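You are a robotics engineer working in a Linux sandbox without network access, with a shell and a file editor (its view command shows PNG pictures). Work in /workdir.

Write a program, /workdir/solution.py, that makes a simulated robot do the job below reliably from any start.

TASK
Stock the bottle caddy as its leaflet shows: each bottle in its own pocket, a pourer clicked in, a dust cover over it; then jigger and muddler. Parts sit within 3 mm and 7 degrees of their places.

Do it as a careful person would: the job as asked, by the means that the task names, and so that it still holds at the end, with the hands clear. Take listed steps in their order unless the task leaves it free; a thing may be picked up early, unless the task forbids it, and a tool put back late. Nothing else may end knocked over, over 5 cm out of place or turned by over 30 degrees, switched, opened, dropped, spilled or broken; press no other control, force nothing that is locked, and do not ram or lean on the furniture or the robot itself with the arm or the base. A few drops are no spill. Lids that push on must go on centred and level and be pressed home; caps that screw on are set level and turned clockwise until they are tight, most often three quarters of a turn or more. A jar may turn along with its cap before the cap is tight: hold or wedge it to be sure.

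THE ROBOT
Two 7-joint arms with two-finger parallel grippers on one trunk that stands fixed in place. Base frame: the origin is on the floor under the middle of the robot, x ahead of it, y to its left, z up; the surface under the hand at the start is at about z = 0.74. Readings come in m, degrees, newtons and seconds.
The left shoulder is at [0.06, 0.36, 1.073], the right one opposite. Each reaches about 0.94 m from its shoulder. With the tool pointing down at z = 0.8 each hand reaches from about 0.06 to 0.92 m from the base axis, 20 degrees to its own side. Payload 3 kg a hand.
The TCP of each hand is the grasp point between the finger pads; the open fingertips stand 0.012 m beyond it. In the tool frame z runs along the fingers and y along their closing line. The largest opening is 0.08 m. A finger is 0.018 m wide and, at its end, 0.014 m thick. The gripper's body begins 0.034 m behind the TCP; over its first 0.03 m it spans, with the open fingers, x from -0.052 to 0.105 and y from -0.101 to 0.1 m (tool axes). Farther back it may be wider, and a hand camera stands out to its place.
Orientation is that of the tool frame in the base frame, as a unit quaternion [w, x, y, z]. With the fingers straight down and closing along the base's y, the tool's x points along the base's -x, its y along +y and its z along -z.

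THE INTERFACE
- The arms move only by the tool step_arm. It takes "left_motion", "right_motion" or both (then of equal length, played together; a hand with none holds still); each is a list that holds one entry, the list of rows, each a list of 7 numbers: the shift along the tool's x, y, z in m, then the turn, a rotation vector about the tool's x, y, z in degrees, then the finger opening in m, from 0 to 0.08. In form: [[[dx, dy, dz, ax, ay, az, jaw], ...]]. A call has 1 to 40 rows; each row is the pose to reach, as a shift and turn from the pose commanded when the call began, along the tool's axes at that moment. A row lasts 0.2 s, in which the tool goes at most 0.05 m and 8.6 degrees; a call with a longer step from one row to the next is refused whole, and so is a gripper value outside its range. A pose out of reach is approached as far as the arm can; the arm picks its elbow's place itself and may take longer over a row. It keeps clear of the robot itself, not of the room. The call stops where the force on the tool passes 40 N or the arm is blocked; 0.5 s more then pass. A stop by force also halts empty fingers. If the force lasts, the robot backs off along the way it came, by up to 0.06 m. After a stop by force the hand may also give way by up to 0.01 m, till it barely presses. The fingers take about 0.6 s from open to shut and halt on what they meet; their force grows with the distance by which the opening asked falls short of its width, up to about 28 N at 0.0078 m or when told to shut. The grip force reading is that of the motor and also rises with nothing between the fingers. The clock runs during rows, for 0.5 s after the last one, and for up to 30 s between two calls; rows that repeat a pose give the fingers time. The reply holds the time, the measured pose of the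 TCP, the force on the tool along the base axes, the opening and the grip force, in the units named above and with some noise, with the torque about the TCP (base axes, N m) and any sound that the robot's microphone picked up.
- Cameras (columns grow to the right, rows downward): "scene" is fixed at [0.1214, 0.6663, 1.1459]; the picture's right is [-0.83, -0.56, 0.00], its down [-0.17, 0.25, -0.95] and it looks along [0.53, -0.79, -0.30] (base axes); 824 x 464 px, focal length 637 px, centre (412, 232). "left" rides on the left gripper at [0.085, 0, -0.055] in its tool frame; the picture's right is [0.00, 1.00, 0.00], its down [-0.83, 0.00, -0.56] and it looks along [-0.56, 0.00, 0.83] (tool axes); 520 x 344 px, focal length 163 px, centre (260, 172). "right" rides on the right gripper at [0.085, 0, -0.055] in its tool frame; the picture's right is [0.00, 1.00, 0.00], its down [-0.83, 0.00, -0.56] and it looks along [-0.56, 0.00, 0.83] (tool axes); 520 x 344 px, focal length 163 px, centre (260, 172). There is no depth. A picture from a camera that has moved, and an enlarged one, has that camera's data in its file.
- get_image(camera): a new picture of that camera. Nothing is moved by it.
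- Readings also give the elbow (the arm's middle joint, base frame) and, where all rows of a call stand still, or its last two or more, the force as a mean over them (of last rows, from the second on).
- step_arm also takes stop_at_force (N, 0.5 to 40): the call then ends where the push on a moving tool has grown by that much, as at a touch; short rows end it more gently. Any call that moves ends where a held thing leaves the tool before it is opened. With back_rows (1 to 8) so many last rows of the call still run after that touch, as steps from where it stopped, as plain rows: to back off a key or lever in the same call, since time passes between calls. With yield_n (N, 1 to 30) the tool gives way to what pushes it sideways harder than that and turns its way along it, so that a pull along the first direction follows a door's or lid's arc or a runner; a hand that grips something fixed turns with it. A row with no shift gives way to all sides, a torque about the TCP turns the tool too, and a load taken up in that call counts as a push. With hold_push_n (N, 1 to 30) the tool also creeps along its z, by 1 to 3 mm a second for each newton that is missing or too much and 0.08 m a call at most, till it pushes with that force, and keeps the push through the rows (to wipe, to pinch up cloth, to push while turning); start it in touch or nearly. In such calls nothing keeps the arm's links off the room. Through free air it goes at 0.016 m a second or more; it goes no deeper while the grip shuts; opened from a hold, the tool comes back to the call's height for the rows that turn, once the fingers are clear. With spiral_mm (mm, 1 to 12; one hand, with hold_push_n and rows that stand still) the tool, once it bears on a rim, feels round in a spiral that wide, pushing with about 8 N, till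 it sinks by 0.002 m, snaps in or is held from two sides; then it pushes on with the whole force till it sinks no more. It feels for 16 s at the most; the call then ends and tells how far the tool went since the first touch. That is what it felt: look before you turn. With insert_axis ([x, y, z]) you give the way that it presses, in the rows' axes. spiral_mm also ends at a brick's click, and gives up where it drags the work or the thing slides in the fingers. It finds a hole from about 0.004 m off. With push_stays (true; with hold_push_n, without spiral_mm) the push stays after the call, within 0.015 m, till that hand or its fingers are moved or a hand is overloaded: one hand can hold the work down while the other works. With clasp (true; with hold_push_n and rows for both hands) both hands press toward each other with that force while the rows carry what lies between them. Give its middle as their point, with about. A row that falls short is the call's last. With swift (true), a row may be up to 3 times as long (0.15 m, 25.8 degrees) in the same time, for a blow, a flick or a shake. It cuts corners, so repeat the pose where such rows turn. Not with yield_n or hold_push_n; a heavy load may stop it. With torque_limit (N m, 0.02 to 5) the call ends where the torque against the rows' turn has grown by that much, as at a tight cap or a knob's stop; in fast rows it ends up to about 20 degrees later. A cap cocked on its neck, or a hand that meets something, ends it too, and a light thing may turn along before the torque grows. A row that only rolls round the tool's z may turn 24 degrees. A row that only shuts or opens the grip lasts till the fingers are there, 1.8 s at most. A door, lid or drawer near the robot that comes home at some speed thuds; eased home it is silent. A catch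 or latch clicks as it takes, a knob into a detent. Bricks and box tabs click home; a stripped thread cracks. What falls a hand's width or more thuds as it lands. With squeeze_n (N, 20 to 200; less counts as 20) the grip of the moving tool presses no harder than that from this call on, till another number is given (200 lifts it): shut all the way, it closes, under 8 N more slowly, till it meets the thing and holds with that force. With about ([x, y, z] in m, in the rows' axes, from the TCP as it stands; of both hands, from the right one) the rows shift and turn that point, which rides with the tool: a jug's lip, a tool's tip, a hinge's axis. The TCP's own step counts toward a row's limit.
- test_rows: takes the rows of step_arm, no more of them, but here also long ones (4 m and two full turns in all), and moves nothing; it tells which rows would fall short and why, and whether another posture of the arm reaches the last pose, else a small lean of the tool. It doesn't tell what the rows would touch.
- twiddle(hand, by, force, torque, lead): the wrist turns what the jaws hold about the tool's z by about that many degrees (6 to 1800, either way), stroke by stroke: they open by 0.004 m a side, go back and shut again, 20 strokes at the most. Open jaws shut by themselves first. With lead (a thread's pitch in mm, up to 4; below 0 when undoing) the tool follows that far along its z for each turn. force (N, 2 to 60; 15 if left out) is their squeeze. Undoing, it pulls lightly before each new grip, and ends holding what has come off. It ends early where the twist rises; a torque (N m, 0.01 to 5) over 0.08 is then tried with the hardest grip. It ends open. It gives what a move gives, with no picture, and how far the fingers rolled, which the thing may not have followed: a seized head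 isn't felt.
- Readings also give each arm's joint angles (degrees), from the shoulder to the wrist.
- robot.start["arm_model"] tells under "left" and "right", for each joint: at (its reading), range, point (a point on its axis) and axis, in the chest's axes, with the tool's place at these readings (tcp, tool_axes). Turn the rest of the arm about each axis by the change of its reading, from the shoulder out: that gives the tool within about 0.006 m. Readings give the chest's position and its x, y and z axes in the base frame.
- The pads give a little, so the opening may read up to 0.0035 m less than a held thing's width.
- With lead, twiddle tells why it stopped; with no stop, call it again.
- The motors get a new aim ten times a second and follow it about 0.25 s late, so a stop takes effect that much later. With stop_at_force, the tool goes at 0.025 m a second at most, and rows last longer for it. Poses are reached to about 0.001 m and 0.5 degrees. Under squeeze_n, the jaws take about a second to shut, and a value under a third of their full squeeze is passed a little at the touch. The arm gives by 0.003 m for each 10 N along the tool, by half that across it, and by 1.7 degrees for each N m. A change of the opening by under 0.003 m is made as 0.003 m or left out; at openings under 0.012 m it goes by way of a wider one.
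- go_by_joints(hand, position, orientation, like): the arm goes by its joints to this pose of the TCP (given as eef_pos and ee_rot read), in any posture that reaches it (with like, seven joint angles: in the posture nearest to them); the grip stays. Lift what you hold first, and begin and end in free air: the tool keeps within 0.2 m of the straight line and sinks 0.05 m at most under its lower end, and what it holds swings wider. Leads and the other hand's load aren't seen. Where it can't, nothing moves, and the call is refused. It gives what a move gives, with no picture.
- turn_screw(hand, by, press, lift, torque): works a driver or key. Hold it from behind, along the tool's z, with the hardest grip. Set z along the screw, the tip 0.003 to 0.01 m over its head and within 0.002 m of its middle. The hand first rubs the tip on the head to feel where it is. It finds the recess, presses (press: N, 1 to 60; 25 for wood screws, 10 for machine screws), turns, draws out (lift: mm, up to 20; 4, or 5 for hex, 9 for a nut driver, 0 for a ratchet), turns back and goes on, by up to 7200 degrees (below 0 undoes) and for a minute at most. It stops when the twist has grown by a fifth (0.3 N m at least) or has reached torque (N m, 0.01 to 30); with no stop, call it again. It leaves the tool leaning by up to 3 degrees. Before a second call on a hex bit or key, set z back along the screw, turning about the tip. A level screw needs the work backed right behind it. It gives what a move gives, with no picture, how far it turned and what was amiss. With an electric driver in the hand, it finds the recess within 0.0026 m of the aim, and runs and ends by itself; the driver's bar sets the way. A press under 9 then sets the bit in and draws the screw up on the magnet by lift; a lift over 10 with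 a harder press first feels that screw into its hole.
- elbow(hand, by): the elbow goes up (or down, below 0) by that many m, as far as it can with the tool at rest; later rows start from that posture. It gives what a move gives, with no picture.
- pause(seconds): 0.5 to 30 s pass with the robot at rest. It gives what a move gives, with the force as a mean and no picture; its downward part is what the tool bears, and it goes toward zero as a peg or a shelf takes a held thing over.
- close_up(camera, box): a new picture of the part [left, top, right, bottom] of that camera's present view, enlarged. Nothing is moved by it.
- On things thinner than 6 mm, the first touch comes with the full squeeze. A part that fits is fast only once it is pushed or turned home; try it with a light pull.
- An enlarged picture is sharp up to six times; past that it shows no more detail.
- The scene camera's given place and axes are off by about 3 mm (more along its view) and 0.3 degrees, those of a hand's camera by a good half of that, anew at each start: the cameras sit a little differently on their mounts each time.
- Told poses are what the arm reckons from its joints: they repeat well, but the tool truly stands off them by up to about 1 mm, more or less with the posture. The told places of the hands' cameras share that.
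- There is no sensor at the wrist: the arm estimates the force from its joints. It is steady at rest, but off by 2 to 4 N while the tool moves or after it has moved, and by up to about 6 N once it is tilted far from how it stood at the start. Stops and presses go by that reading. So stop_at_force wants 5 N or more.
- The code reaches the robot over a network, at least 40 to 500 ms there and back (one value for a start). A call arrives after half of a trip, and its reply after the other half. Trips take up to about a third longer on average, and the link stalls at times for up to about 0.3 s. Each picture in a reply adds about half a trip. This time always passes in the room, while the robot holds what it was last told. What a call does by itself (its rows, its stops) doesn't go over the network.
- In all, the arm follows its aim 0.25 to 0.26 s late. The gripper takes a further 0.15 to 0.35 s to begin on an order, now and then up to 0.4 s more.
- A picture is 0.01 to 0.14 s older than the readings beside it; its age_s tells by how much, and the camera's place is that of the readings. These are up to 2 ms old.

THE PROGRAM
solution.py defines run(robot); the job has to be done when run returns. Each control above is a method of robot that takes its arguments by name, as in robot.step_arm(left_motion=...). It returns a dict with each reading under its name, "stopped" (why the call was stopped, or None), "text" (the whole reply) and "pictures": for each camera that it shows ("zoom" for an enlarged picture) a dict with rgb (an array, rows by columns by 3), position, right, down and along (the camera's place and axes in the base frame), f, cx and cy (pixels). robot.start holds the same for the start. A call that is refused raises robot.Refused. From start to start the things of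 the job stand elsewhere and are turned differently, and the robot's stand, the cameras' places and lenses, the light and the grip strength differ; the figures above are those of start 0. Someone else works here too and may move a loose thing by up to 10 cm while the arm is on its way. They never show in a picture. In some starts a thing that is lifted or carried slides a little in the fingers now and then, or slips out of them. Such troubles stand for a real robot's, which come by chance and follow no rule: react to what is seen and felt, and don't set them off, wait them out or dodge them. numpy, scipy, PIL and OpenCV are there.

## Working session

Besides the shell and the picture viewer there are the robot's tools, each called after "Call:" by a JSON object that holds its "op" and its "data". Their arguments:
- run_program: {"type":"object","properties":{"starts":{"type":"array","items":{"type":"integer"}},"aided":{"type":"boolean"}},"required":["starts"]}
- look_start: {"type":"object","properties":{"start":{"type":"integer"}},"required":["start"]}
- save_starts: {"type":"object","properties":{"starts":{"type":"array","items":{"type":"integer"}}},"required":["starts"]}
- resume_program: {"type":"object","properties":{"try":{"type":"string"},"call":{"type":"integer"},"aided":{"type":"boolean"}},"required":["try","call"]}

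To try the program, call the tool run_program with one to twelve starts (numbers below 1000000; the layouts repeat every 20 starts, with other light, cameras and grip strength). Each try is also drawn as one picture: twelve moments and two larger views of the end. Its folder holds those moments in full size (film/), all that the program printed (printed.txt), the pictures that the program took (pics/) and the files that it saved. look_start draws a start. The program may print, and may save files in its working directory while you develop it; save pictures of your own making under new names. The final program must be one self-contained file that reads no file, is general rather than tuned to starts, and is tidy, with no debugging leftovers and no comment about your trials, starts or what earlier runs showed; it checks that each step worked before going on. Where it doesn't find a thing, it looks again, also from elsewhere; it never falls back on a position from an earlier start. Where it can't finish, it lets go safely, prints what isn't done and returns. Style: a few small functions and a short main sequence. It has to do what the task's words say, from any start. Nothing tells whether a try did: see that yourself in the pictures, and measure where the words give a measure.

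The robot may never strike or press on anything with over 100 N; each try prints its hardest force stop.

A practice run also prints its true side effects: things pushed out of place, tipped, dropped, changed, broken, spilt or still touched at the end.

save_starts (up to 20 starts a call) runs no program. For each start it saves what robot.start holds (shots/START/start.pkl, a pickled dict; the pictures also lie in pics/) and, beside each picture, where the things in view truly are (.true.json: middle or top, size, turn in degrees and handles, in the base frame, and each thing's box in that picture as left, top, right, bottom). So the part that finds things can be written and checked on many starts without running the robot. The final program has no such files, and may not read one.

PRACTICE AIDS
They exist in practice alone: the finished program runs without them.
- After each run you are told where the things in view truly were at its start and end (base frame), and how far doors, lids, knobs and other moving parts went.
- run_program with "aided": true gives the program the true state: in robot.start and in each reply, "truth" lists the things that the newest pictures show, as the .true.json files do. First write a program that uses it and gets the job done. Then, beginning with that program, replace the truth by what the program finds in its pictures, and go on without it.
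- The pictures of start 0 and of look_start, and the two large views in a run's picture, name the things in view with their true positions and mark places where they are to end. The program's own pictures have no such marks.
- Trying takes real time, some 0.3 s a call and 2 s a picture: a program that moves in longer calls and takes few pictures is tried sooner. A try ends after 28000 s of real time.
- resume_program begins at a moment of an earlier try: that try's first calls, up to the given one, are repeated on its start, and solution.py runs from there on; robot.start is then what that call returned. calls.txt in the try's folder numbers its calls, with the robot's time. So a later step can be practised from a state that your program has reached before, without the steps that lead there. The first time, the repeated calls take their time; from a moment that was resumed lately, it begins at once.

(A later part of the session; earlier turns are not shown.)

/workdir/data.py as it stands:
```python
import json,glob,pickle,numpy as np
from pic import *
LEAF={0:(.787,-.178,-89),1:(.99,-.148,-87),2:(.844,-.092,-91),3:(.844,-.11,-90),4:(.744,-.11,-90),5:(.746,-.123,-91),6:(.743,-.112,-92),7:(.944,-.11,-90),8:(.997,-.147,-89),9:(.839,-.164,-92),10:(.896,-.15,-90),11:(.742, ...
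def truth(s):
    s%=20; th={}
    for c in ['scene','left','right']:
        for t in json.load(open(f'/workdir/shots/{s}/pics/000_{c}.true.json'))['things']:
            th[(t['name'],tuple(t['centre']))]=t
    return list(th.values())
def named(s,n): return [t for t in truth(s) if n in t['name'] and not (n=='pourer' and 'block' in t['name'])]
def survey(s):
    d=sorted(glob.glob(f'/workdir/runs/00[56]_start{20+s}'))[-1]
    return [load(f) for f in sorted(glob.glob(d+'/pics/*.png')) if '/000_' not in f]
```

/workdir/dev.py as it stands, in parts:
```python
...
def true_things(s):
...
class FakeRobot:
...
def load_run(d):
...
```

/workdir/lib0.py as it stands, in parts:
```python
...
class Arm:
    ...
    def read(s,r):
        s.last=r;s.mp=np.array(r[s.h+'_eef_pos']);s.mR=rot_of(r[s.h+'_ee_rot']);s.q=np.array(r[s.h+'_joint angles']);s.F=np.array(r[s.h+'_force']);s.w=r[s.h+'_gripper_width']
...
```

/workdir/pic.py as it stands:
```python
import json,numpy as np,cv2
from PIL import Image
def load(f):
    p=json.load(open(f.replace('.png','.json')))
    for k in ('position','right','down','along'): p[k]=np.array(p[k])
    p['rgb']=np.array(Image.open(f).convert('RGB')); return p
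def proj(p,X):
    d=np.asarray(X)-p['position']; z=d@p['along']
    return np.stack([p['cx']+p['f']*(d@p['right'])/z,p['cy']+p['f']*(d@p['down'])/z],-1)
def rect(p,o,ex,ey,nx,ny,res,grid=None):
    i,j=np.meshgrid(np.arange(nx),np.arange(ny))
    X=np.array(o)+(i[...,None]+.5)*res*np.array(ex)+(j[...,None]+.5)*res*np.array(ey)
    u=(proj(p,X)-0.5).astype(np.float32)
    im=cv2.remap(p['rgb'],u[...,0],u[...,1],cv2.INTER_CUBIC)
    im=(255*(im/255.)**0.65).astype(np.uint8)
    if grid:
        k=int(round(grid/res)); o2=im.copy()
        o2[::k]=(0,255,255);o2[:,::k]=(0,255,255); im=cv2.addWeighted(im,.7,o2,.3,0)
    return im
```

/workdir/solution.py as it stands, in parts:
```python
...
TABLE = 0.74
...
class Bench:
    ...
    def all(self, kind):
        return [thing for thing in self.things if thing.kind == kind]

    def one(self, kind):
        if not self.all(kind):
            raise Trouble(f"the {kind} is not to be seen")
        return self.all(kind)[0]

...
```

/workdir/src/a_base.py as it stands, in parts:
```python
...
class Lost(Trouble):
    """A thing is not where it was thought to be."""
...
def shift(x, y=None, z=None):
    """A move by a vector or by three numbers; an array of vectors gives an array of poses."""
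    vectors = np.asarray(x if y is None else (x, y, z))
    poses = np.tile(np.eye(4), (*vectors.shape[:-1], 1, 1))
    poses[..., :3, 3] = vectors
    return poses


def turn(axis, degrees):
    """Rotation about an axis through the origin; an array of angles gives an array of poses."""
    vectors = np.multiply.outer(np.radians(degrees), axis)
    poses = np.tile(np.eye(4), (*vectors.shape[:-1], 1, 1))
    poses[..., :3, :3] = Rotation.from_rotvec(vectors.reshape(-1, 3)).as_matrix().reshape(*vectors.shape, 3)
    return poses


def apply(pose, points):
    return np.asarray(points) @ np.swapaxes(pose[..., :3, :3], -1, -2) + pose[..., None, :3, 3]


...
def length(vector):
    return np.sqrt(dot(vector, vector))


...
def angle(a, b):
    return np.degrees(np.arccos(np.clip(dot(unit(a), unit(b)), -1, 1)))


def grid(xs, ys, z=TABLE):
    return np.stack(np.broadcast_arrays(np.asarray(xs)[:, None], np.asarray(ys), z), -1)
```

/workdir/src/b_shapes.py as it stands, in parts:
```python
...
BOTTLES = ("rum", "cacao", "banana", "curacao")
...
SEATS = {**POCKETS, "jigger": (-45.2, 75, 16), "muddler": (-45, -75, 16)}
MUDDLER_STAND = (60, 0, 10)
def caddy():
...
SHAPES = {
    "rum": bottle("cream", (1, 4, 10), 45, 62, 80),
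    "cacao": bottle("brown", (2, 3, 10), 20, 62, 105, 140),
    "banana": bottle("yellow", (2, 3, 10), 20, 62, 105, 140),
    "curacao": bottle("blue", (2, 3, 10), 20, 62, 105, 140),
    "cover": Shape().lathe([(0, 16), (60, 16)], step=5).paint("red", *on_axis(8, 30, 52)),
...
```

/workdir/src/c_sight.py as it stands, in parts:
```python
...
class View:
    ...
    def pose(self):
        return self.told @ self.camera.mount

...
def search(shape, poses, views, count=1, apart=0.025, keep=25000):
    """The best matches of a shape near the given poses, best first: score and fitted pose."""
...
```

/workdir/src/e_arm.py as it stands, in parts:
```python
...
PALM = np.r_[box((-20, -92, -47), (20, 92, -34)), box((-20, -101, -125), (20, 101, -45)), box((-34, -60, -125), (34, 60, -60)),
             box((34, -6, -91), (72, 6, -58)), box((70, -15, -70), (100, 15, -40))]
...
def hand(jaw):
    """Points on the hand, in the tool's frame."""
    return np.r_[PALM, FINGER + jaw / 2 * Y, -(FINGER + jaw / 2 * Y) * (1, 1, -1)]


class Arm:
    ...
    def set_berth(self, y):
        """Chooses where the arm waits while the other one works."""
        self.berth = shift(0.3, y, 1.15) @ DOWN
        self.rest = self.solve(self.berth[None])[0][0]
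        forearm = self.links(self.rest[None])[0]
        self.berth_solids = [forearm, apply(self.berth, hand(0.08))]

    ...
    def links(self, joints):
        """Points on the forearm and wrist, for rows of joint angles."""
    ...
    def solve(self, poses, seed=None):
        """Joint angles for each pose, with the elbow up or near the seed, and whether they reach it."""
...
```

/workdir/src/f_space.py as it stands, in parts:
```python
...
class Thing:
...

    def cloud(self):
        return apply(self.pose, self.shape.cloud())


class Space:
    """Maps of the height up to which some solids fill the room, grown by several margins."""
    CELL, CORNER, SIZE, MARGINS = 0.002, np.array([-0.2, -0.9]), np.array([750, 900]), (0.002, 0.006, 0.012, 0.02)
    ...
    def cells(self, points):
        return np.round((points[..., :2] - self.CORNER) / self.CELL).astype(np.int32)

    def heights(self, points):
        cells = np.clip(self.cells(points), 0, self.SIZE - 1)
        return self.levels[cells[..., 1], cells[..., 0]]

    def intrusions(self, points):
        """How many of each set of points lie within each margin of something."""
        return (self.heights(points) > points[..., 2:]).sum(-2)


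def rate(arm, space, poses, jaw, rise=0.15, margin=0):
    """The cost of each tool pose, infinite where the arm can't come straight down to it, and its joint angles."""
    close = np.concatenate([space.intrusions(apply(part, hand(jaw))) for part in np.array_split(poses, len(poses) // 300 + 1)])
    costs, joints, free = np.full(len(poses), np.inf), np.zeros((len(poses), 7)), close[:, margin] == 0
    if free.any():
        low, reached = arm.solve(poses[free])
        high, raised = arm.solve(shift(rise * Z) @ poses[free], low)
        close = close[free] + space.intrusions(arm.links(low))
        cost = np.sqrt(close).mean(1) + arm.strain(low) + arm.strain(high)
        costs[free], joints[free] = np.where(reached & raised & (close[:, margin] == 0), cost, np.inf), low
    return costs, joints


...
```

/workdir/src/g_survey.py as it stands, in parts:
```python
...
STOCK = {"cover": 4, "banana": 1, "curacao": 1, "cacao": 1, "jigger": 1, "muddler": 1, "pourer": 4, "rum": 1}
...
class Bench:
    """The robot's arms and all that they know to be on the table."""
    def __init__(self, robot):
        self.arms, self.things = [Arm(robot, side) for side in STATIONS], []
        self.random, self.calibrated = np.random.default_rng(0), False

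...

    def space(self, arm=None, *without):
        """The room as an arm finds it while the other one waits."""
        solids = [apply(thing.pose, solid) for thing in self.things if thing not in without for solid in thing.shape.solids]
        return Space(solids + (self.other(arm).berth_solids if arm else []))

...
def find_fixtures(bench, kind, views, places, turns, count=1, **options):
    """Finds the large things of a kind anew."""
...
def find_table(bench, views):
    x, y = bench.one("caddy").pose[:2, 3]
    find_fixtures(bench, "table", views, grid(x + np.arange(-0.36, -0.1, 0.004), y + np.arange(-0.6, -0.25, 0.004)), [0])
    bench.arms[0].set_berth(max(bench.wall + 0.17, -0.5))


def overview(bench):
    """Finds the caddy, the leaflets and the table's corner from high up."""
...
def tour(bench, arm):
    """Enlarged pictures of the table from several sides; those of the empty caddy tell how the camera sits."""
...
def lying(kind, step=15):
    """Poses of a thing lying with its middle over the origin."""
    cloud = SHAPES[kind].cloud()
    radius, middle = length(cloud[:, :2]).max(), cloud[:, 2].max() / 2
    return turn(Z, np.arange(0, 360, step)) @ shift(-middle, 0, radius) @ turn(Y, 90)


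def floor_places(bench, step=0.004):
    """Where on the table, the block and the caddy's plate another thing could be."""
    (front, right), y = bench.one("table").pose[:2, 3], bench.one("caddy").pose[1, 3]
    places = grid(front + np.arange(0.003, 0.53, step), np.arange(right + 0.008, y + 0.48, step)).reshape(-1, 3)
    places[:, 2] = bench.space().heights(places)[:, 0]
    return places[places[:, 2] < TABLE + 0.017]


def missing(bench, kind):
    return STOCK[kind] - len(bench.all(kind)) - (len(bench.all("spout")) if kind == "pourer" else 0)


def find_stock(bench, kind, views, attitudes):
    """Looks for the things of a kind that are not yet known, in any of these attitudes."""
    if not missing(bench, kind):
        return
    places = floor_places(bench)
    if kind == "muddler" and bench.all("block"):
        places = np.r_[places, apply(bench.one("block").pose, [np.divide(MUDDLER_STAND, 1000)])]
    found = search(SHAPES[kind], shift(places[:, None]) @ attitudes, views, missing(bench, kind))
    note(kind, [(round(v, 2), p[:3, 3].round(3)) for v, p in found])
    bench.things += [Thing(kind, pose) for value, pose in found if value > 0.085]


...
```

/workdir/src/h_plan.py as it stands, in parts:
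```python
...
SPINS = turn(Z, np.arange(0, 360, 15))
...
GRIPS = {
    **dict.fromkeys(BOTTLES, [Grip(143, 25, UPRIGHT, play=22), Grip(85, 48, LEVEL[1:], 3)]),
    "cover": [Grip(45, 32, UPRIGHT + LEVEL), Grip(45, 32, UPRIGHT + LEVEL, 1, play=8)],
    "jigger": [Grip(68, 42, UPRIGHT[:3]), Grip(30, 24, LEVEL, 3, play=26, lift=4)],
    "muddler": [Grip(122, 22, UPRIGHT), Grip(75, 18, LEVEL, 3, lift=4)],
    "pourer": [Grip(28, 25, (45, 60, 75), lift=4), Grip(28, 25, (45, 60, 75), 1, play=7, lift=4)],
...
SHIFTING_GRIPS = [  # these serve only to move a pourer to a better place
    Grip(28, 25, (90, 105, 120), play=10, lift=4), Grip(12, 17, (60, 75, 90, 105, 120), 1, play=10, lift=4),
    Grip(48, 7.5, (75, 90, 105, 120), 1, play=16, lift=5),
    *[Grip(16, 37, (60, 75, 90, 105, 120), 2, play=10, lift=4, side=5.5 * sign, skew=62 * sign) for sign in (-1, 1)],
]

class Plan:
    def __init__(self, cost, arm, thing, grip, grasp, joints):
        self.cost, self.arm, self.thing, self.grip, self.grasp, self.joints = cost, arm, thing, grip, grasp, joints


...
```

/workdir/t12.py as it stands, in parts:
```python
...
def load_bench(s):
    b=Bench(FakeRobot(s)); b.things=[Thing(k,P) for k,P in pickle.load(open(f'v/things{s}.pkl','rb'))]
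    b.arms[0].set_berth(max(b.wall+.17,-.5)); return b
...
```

```bash
cd /workdir && cat > t13.py <<'E'
import sys; __name__='x'
exec(open('t12.py').read())
def why(arm,space,poses,jaw):
    out=''
    cl=hand(jaw); fing=np.arange(len(cl))>=len(PALM)
    pts=apply(poses,cl); H=space.heights(pts)[...,0]; bad=H>pts[...,2]
    low,ok=arm.solve(poses); high,ok2=arm.solve(shift(.15*Z)@poses,low); lk=space.intrusions(arm.links(low))
    for c,h,a,b_,l,q in zip(bad,H,ok,ok2,lk,low):
        lim=[str(j+1) for j in range(7) if q[j]<=arm.low[j]+.01 or q[j]>=arm.high[j]-.01]
        out+=('W' if h[c].max()>1.5 else 'T' if h[c].max()<.7401 else 'P' if c[~fing].any() else 'F') if c.any() else (lim[-1] if lim else 'x') if not a else 'r' if not b_ else 'l' if l[0] else '.'
    return out
if len(sys.argv)>1:
 for s in eval(sys.argv[1]):
    b=load_bench(s); C=b.one('caddy').pose; print(s,C[:2,3],b.wall)
    seat=lambda k: C@shift(np.divide(SEATS[k],1000))
    for k in BOTTLES: b.one(k).pose=seat(k)
    for t in b.all('pourer'):
      print('  ',apply(t.pose,[(0,0,.027)])[0].round(3),'%4d'%round(np.degrees(np.arctan2(t.pose[1,2],t.pose[0,2]))),end=' ')
      for arm in b.arms[:1]:
        sp=b.space(arm,t)
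        for g in GRIPS['pourer']+SHIFTING_GRIPS:
          n=len(g.poses)//2
          print(why(arm,sp,np.array([t.pose@SPINS[0 if i<n else 12]@G for i,G in enumerate(g.poses)]),g.jaw),end=' ')
      print()
E
python3 t13.py "range(10)"
```

```text
0 [ 0.5934 -0.1611] -0.6008584698586932
   [ 0.414 -0.526  0.753]  -34 WWWWWW WWWWWW WWWWWW WWWWWWWWWW WWWWWWWW WWWWWWWWW. 7r.lWWWWWW 
   [ 0.377 -0.297  0.753]  -11 PPPPPP PPPPPP 664P6r 664PPPPPrr PPPPPPPP r64..PP4rr r74PP.r777 
   [ 0.591 -0.526  0.753]    4 WWWWWW WWWWWW WWWWWW WWWWWWWWWW WWWWWWWW WWWWWWWWWP P..WWP7.WW 
   [ 0.39  -0.374  0.753]  153 rrrT66 rrrT66 PP44PP PPr6r66rPP P.4r64.. PPP77P7rr. .rrr.r4r.. 
1 [ 0.7932 -0.16  ] -0.5989302150927516
   [ 0.681 -0.3    0.753]   71 ..PPP7 ..PPP7 PP.7PP PPPP.PPPPP PP..77PP PPPPPP..PP PPPP.PPPPP 
   [ 0.669 -0.511  0.753]  123 ..PPPP ..PPPP WWWPWW WWWW.PPWWW WW..PPlW WWWWWP7.WW WWWW.WWWWW 
   [ 0.874 -0.518  0.753]  -94 PWWWWW PWWWWW PPPWWP PPPPWWWWPP PPPWWWWW PWWWWWWWWW WWWWWWWWWP 
   [ 0.934 -0.416  0.753]   17 PPPPPP PPPPPP PPPPPP PPPPPPP4PP PPPPPPPP PPPPPPPPPP PPPPPPPPPP 
2 [ 0.6482 -0.0981] -0.548164139391048
   [ 0.43  -0.439  0.753]  167 FFFPFF FFFPFF WWFFWW WWWFFFFWWW WW.66.WW FF7FWP..lW WWW..WF.FF 
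   [ 0.432 -0.391  0.753]  117 r..Trr r..Trr l....l F...FFr..F P..rr..l PFFFFP77.l l...FFFFFF 
   [ 0.632 -0.458  0.753]  -77 lWWWWW lWWWWW P..WW. P..lWWWW.. P..WWWWW WWWWWWWFFF PPFWWWWWWW 
   [ 0.531 -0.322  0.753]  -42 FF.PPF FF.PPF PPPFFP P....P...P PPPFFFFF PPPPPFFFPP PPFFFPPPPP 
3 [ 0.6561 -0.107 ] -0.5500544739206462
   [ 0.529 -0.222  0.753]  -72 ..lP.. ..lP.. PPPPPP PPPPPPPPPP PP....PP PPP..PPP.. P.PPPP..PP 
   [ 0.523 -0.487  0.753]    3 WWWWWW WWWWWW WWWWWW WWWWWWWWWW WWWWWWWW WWWWWWWWWW ..WWWP7WWW 
   [ 0.627 -0.427  0.762]  -65 PPWWFl PPWWFl PPPPPP PPPPPFPPPP PPPPW.PP PPPPPF.PPP PPPPPPPPPP 
   [ 0.432 -0.261  0.753] -143 PPPPPP PPPPPP PPPPPP PPPPPPPPPP PPPPPPPP PP...PPPPP PPPPPPPPPP 
4 [ 0.5466 -0.1114] -0.5488605974905263
   [ 0.439 -0.452  0.753]   15 WW.PWW WW.PWW WWWWWW WWWWWWWWWW WWWWWWWW WWWW.WW.r. 6r.WWP7.lW 
   [ 0.419 -0.052  0.753]  136 ...T77 ...T77 P..... P....77... P...7... P.....7776 PP...6.... 
   [ 0.438 -0.138  0.753]   49 PPPPPP PPPPPP PPPPPP PPPPPPPPPP PPPPPFPP PPPPFPPPPP PPPPPPPPPP 
   [ 0.653 -0.432  0.753]  -16 WWWWWW WWWWWW PPP.PP PPP.WW..PP PPPWW..P WF.PPWPPPP PPPPPPP7FW 
5 [ 0.5341 -0.1332] -0.5489281245195091
   [ 0.395 -0.398  0.753]  -81 .PPPP. .PPPP. P7PrrP PP4rllr4PP PPP..rrr PPPPPPPPPP PPPPPPPPPP 
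   [ 0.634 -0.421  0.753]  -71 FFWWFF FFWWFF PPFFPP PPPFFFFPPP PP.PW.lP PPPPPPPPPP PPPPPPPPPP 
   [ 0.527 -0.48   0.753]   -1 WWWWWW WWWWWW WWWWWW WWWWWWWWWW WWWWWWWW WWWWWWWWWP PPPWWPPWWW 
   [ 0.322 -0.221  0.753]   90 PPPPPP PPPPPP rr47rr rr4rPPr7rr rPPPPPPr PPPrrPPPPP PP4r.r7PPP 
6 [ 0.5222 -0.1015] -0.5496240834946889
   [ 0.429 -0.402  0.753]  -94 FFPPFF FFPPFF PFFFFF FFFFFFFFFF PFFFFFFF PPFFFPFFFF PFFFFFFFPP 
   [ 0.333 -0.422  0.753]  160 655T66 655T66 PPPPPP WPPPFFPPPW P446644P rrPPWrr4PP WW4rrWPPr. 
   [ 0.619 -0.455  0.753] -137 WWWWWW WWWWWW PP7.PP PPPWWWWPPP PWWWWWWP PPPPWWWWWW WWWWWWWW.P 
   [ 0.555 -0.291  0.753]    3 PPPPPP PPPPPP PPPPPP PPPPPPPPPP PPPPPPPP PPFPPPPPPP PPPFPPPPPP 
7 [ 0.7449 -0.0978] -0.5491960437144827
   [ 0.533 -0.475  0.753]  109 W..PPP W..PPP WWWPWW WWWWWPPPWW WWW.PPPW WWWWWWWWWW WWWWWWWWWW 
   [ 0.775 -0.474  0.753] -147 WWWWWW WWWWWW WWWWWW WWWWWWWWWW WWWWWWWW PPPPWWWWWW WWWWWWWWWP 
   [ 0.834 -0.481  0.753] -151 WWWWWW WWWWWW WWWWWW WWWWWWWWWW WWWWWWWW PFFFWWWWWW WWWWWWWWWF 
   [ 0.863 -0.377  0.753]   31 PPPPPP PPPPPP P.4PPP PP.4PPPPPP P.PPPPPP PPPPPPPPPP PPPPPPPPP4 
8 [ 0.8026 -0.164 ] -0.5994383122371931
   [ 0.812 -0.504  0.753] -110 lWWWWW lWWWWW PPPW.P PPPPWWW..P PP.WWWW. PPFWWWWWWW WWWWWWWFPP 
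   [ 0.666 -0.485  0.753]  177 PPPPPP PPPPPP PPPPPP PPPPPPPPPF PPPPPPPP P7.PWPPPPW WWPPPWP..P 
   [ 0.828 -0.373  0.762]   28 PPPPPP PPPPPP PPPPPP PPPPPPPPPF PPPPPPPP PPPPPPPPPP PPPPPPPPPP 
   [ 0.624 -0.218  0.753]  -89 ...T.. ...T.. 77.... 77........ 77...... .......... P......... 
9 [ 0.6423 -0.2098] -0.6496666707693154
   [ 0.53  -0.387  0.753]  -86 FFFPPF FFFPPF PPFFFF PPPFFPFFFF FFFFFFFF P...PPFFFP PFFFFP...P 
   [ 0.486 -0.376  0.753] -124 FFFPFF FFFPFF PPFFPP PPPPFFPPPP P77....P PPP..P..PP PP..PP..FF 
   [ 0.708 -0.565  0.753]  -73 WWWWWW WWWWWW PPPWWP PPPPWWWWlP PPlWWWWW WWWWWWWFPP PPFWWWWWWW 
   [ 0.428 -0.405  0.753] -103 ...T.. ...T.. PPP... PPP....... P7...... Pr...6PPPP PPPP7...rP 
```

```bash
cd /workdir && python3 - <<'E'
s=open('src/h_plan.py').read()
s=s[:s.index('class Plan:')]+'''DETOUR = 6  # the cost of handling a thing once more


class Plan:
    """One arm takes a thing with a grasp and brings it to a goal, once the blockers are out of the way."""

    def __init__(self, cost, arm, thing, goal, grip, grasp, joints, blockers):
        self.cost, self.arm, self.thing, self.goal = cost, arm, thing, goal
        self.grip, self.grasp, self.joints, self.blockers = grip, grasp, joints, blockers


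def cheapest(plans):
    return min(filter(None, plans), key=lambda way: way.cost, default=None)


def best_spins(arm, space, frame, grasps, jaw, hurdles=()):
    """For each grasp of a thing at a pose the best turn about its axis: cost, grasp, joint angles, hurdles met."""
    turned = (SPINS @ grasps[:, None]).reshape(-1, 4, 4)
    costs, joints = rate(arm, space, frame @ turned, jaw)
    usable, met = np.isfinite(costs), np.zeros((len(turned), len(hurdles)), bool)
    points = np.concatenate([apply(frame @ turned[usable], hand(jaw)), arm.links(joints[usable])], 1)
    for k, hurdle in enumerate(hurdles):
        close = hurdle.intrusions(points)
        met[usable, k] = close[:, 1] > close[:, 1] * 0
        costs[usable] += np.where(close[:, 1], DETOUR, np.minimum(crowding(close), DETOUR / 2))
    best = costs.reshape(len(grasps), -1).argmin(1) + len(SPINS) * np.arange(len(grasps))
    return costs[best], turned[best], joints[best], met[best]


def plan(bench, thing, goal, grips, pose=None):
    """The best way to take a thing (from another pose, if one is given) and bring it to a goal, if there is one."""
    pose, plans = thing.pose if pose is None else pose, []
    near = [other for other in bench.loose() if other is not thing and length(other.pose[:3, 3] - pose[:3, 3]) < 0.25]
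    hurdles = [Space(other.solids()) for other in near]
    for arm in bench.arms:
        before, after = bench.space(arm, thing, *near), bench.space(arm, thing)
        for grip in grips:
            costs, grasps, joints, met = best_spins(arm, before, pose, grip.poses, grip.jaw, hurdles)
            usable = np.isfinite(costs)
            if usable.any():
                costs[usable] += best_spins(arm, after, goal, grasps[usable], grip.jaw)[0]
            costs += grip.costs + bench.doubts(pose @ grasps)
            plans += [Plan(costs[k], arm, thing, goal, grip, grasps[k], joints[k], list(itertools.compress(near, met[k])))
                      for k in np.flatnonzero(np.isfinite(costs))]
    return cheapest(plans)


def free_places(bench, thing):
    """Bare places on the table, the roomiest first, away from the pourers that are still to be taken."""
    caddy, (front, right) = bench.one("caddy").pose[:3, 3], bench.one("table").pose[:2, 3]
    places = grid(np.arange(front + 0.06, caddy[0] + 0.05, 0.02), np.arange(right + 0.12, caddy[1] + 0.3, 0.02)).reshape(-1, 3)
    space, others = bench.space(None, thing), [other for other in bench.loose() if other.kind == "pourer" and other is not thing]
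    room = cv2.distanceTransform(np.uint8(space.levels[..., 0] <= TABLE), cv2.DIST_L2, 5)[tuple(space.cells(places).T[::-1])] * space.CELL
    value = np.minimum(room, 0.12) - 0.03 * length(places - thing.pose[:3, 3])
    for other in others:
        value -= np.maximum(0, 0.16 - length(places - other.pose[:3, 3]))
    value[(room < 0.045) | (length(places - thing.pose[:3, 3]) < 0.05)] = -np.inf
    while np.isfinite(value.max()):
        best = places[np.argmax(value)]
        yield best
        value[length(places - best) < 0.07] = -np.inf


def detour(bench, thing, goal):
    """A way to put a thing down elsewhere, so that it can go on to the goal from there (None: just out of the way)."""
    grips = GRIPS[thing.kind]
    attitudes = lying(thing.kind, 45) if thing.kind == "pourer" else np.eye(4)[None]
    for place in itertools.islice(free_places(bench, thing), 6):
        stops = [(0, stop) for stop in shift(place) @ attitudes]
        if goal is not None:
            onward = [(plan(bench, thing, goal, grips[:1], stop), stop) for _, stop in stops]
            stops = sorted([(way.cost, stop) for way, stop in onward if way and not way.blockers], key=lambda pair: pair[0])
        for cost, stop in stops[:3]:
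            way = plan(bench, thing, stop, grips + SHIFTING_GRIPS * (thing.kind == "pourer"))
            if way:
                way.cost += cost + DETOUR / 2
                return way


def next_move(bench, things, goal, depth=3):
    """What to do first so that one of these things gets to the goal (None: just out of the way)."""
    way = None if goal is None else cheapest(plan(bench, thing, goal, GRIPS[thing.kind]) for thing in things)
    if way is None or way.blockers:
        way = cheapest([way, *(detour(bench, thing, goal) for thing in things)])
    if way is None or way.blockers and not depth:
        raise Lost(f"no way to take the {things[0].kind}")
    return next_move(bench, way.blockers, None, depth - 1) if way.blockers else way

'''
s=s.replace('close[:, 1] > close[:, 1] * 0','close[:, 1] > 0')
open('src/h_plan.py','w').write(s)
s=open('src/f_space.py').read()
s=s.replace('''    def cloud(self):
        return apply(self.pose, self.shape.cloud())
''','''    def cloud(self):
        return apply(self.pose, self.shape.cloud())

    def solids(self):
        return [apply(self.pose, solid) for solid in self.shape.solids]
''')
s=s.replace('''def rate(arm''','''def crowding(close):
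    return np.sqrt(close).mean(-1) / 2


def rate(arm''').replace('cost = np.sqrt(close).mean(1) +','cost = crowding(close) +')
open('src/f_space.py','w').write(s)
s=open('src/g_survey.py').read()
s=s.replace('''        solids = [apply(thing.pose, solid) for thing in self.things if thing not in without for solid in thing.shape.solids]
''','''        solids = [solid for thing in self.things if thing not in without for solid in thing.solids()]
''')
s=s.replace('''    def space(self''','''    def loose(self):
        return [thing for thing in self.things if thing.kind in STOCK and not thing.stocked]

    def doubts(self, poses):
        """An extra cost for tool poses like those at which taking a thing has failed."""
        return sum(4 * (length(poses[:, :3, 3] - pose[:3, 3]) < 0.01) * (abs(poses - pose).max((1, 2)) < 0.2) for pose in self.failures)

    def space(self''')
s=s.replace("self.random, self.calibrated = np.random.default_rng(0), False","self.random, self.calibrated, self.failures = np.random.default_rng(0), False, []")
a=s.index('def find_stock(')
s=s[:a]+'''def find_stock(bench, kind, views, attitudes, places=None):
    """Looks for the things of a kind that are not yet known, in any of these attitudes."""
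    if missing(bench, kind):
        poses = shift((floor_places(bench) if places is None else places)[:, None]) @ attitudes
        found = search(SHAPES[kind], poses, views, missing(bench, kind))
        note(kind, [(round(v, 2), p[:3, 3].round(3)) for v, p in found])
        bench.things += [Thing(kind, pose) for value, pose in found if value > 0.08]


def take_stock(bench, views):
    """Finds the block and everything that is not yet in the caddy."""
    bench.things = [thing for thing in bench.things if thing not in bench.loose() + bench.all("block")]
    find_table(bench, views)
    places, upright = floor_places(bench), np.eye(4)[None]
    find_fixtures(bench, "block", views, places[places[:, 2] < TABLE + 0.001], np.arange(-24, 25, 4), keep=1500)
    for block in bench.all("block"):
        find_stock(bench, "muddler", views, upright, apply(block.pose, [np.divide(MUDDLER_STAND, 1000)]))
    for kind in STOCK:
        find_stock(bench, kind, views, lying(kind) if kind == "pourer" else upright)


def survey(bench):
    overview(bench)
    views = [view for arm in bench.arms for view in tour(bench, arm)]
    bench.calibrated = True
    take_stock(bench, views)

'''
open('src/g_survey.py','w').write(s)
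E
cat > t10.py <<'E'
exec(open('dev.py').read())
def note(k,r): print(k[:3],*[float(v) for v,_ in r],end=' ')
for d in sys.argv[1:]:
    s,b,V=load_run(d); T=true_things(s); t0=time.time()
    V=[v for v in V if v.tag=='tour']; print(s,end=' ')
    take_stock(b,V)
    for k,n in STOCK.items():
        tr=[P for kk,P in T if kk==k]
        e=[min(length((apply(t.pose,[(0,0,.037*(k=='pourer'))])[0]-Q[:3,3])) for Q in tr)*1000 for t in b.all(k)]
        if len(e)<n or max(e)>4: print('!!',k,np.round(e).astype(int),end='')
    print(' %.0fs'%(time.time()-t0),flush=True)
    pickle.dump([(t.kind,t.pose) for t in b.things],open(f'v/things{s%20}.pkl','wb'))
E
cat > t12.py <<'E'
exec(open('dev.py').read())
def desc(p):
    T=p.thing.pose@p.grasp
    return '%s%.1f/%d'%(p.arm.side[0].upper(),p.cost,angle(T[:3,2],-Z))
def load_bench(s):
    b=Bench(FakeRobot(s)); b.things=[Thing(k,P) for k,P in pickle.load(open(f'v/things{s}.pkl','rb'))]
    b.arms[0].set_berth(max(b.wall+.17,-.5)); return b
def sim(b,kind,goal):
    out=''
    for _ in range(8):
        try: w=next_move(b,[t for t in b.loose() if t.kind==kind],goal)
        except Trouble as e: return out+' FAIL(%s)'%e,[t for t in b.loose() if t.kind==kind][0]
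        w.thing.pose=w.goal
        if w.goal is goal: w.thing.stocked=True; return out+' '+desc2(w),w.thing
        out+=' (%s w%d>%.2f,%.2f)'%(w.thing.kind[:3],w.grip.width*1000,*w.goal[:2,3])
    return out+' LOOP',[t for t in b.loose() if t.kind==kind][0]
desc2=lambda w:'%s%.0f'%(w.arm.side[0].upper(),w.cost)
if __name__=='__main__':
  for s in eval(sys.argv[1]):
    b=load_bench(s); C=b.one('caddy').pose; line=f'{s}:'; t0=time.time()
    seat=lambda k: C@shift(np.divide(SEATS[k],1000))
    for k in BOTTLES: line+=sim(b,k,seat(k))[0]
    line+=' |P'
    for k in BOTTLES:
        o,t=sim(b,'pourer',seat(k)@shift(0,0,.149)); line+=o
        b.things.remove(t); b.things.append(Thing('spout',seat(k)@shift(0,0,.138)@turn(Z,-90)))
    line+=' |C'
    for k in BOTTLES: line+=sim(b,'cover',seat(k)@shift(0,0,.16))[0]
    line+=' |'
    for k in ('jigger','muddler'): line+=sim(b,k,seat(k))[0]
    print(line,'%.0fs'%(time.time()-t0),flush=True)
E
(python3 t10.py runs/013_start61 runs/014_start62 > o1.txt 2>&1 &  python3 t10.py runs/014_start6[48] > o2.txt 2>&1; wait); cat o1.txt o2.txt; timeout 420 python3 t12.py "[0,1,2,3,4]" > o1.txt 2>&1 & timeout 420 python3 t12.py "[5,6,7,8,9]" > o2.txt 2>&1; wait; cat o1.txt o2.txt
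```

```text
61 tab 0.42 blo 0.28 mud 0.2 cov 0.43 0.4 0.39 0.36 ban 0.17 cur 0.23 cac 0.27 jig 0.28 pou 0.21 0.2 0.2 0.13 rum 0.19  53s
62 tab 0.4 blo 0.28 mud 0.22 cov 0.43 0.42 0.41 0.17 ban 0.19 cur 0.23 cac 0.25 jig 0.25 pou 0.22 0.19 0.17 0.15 rum 0.22  54s
64 tab 0.44 blo 0.29 mud 0.24 cov 0.43 0.42 0.39 0.37 ban 0.26 cur 0.27 cac 0.2 jig 0.29 pou 0.19 0.18 0.17 0.16 rum 0.22 !! pourer [2 1 1 4] 53s
68 tab 0.4 blo 0.25 mud 0.23 cov 0.38 0.33 0.32 0.31 ban 0.27 cur 0.28 cac 0.26 jig 0.3 pou 0.21 0.19 0.17 0.15 rum 0.23  55s
0: L0 L0 R0 R0 |P (cov w32>0.59,0.12) R4 (pou w7>0.44,-0.02) R3 (pou w37>0.44,-0.02) R2 (pou w37>0.44,-0.02) R2 |C L1 R1 R1 R1 | R0 R0 52s
1: L1 R1 R0 R0 |P R4 R5 FAIL(no way to take the pourer) FAIL(no way to take the pourer) |C R1 R1 R1 R1 | R0 R0 79s
2: L0 R0 R0 R0 |P R5 R6 (pou w25>0.64,0.16) L3 (pou w37>0.64,0.16) L3 |C L1 R1 R1 R1 | R0 R0 25s
3: R0 R0 R0 R0 |P R5 (pou w37>0.44,-0.07) R3 (pou w7>0.44,-0.07) R2 (pou w37>0.44,-0.07) R2 |C L1 R1 R1 R1 | R0 R0 38s
4: R0 L0 L0 R1 |P R3 R7 (pou w25>0.38,-0.03) R2 (cov w32>0.36,-0.01) (pou w37>0.36,-0.20) R2 |C R1 R1 L1 R2 | R0 R0 30s
5: R0 R0 L0 R0 |P R6 (cov w32>0.36,0.05) R3 (pou w7>0.39,-0.09) L3 (cov w32>0.36,-0.09) (mud w22>0.36,-0.21) (pou w37>0.42,0.13) R2 |C R1 L1 R2 R2 | R0 L0 42s
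6: R0 R0 R0 R0 |P (pou w25>0.33,0.13) R2 (cov w32>0.36,0.13) (pou w25>0.52,0.17) R2 FAIL(no way to take the pourer) FAIL(no way to take the pourer) |C L1 R1 L1 L1 | L0 R0 240s
7: L0 R0 R0 (cur w25>0.76,0.19) R1 |P R4 (pou w25>0.58,0.11) R2 (mud w22>0.56,0.13) FAIL(no way to take the pourer) (pou w37>0.65,0.19) L5 |C L1 R1 R1 R1 | R0 R0 73s
8: FAIL(no way to take the rum) R1 R0 R0 |P R2 (pou w17>0.61,-0.27) R2 (pou w37>0.61,-0.27) R2 (mud w22>0.61,-0.24) (pou w7>0.64,-0.12) R3 |C R1 R1 R1 R3 | R0 R0 49s
```

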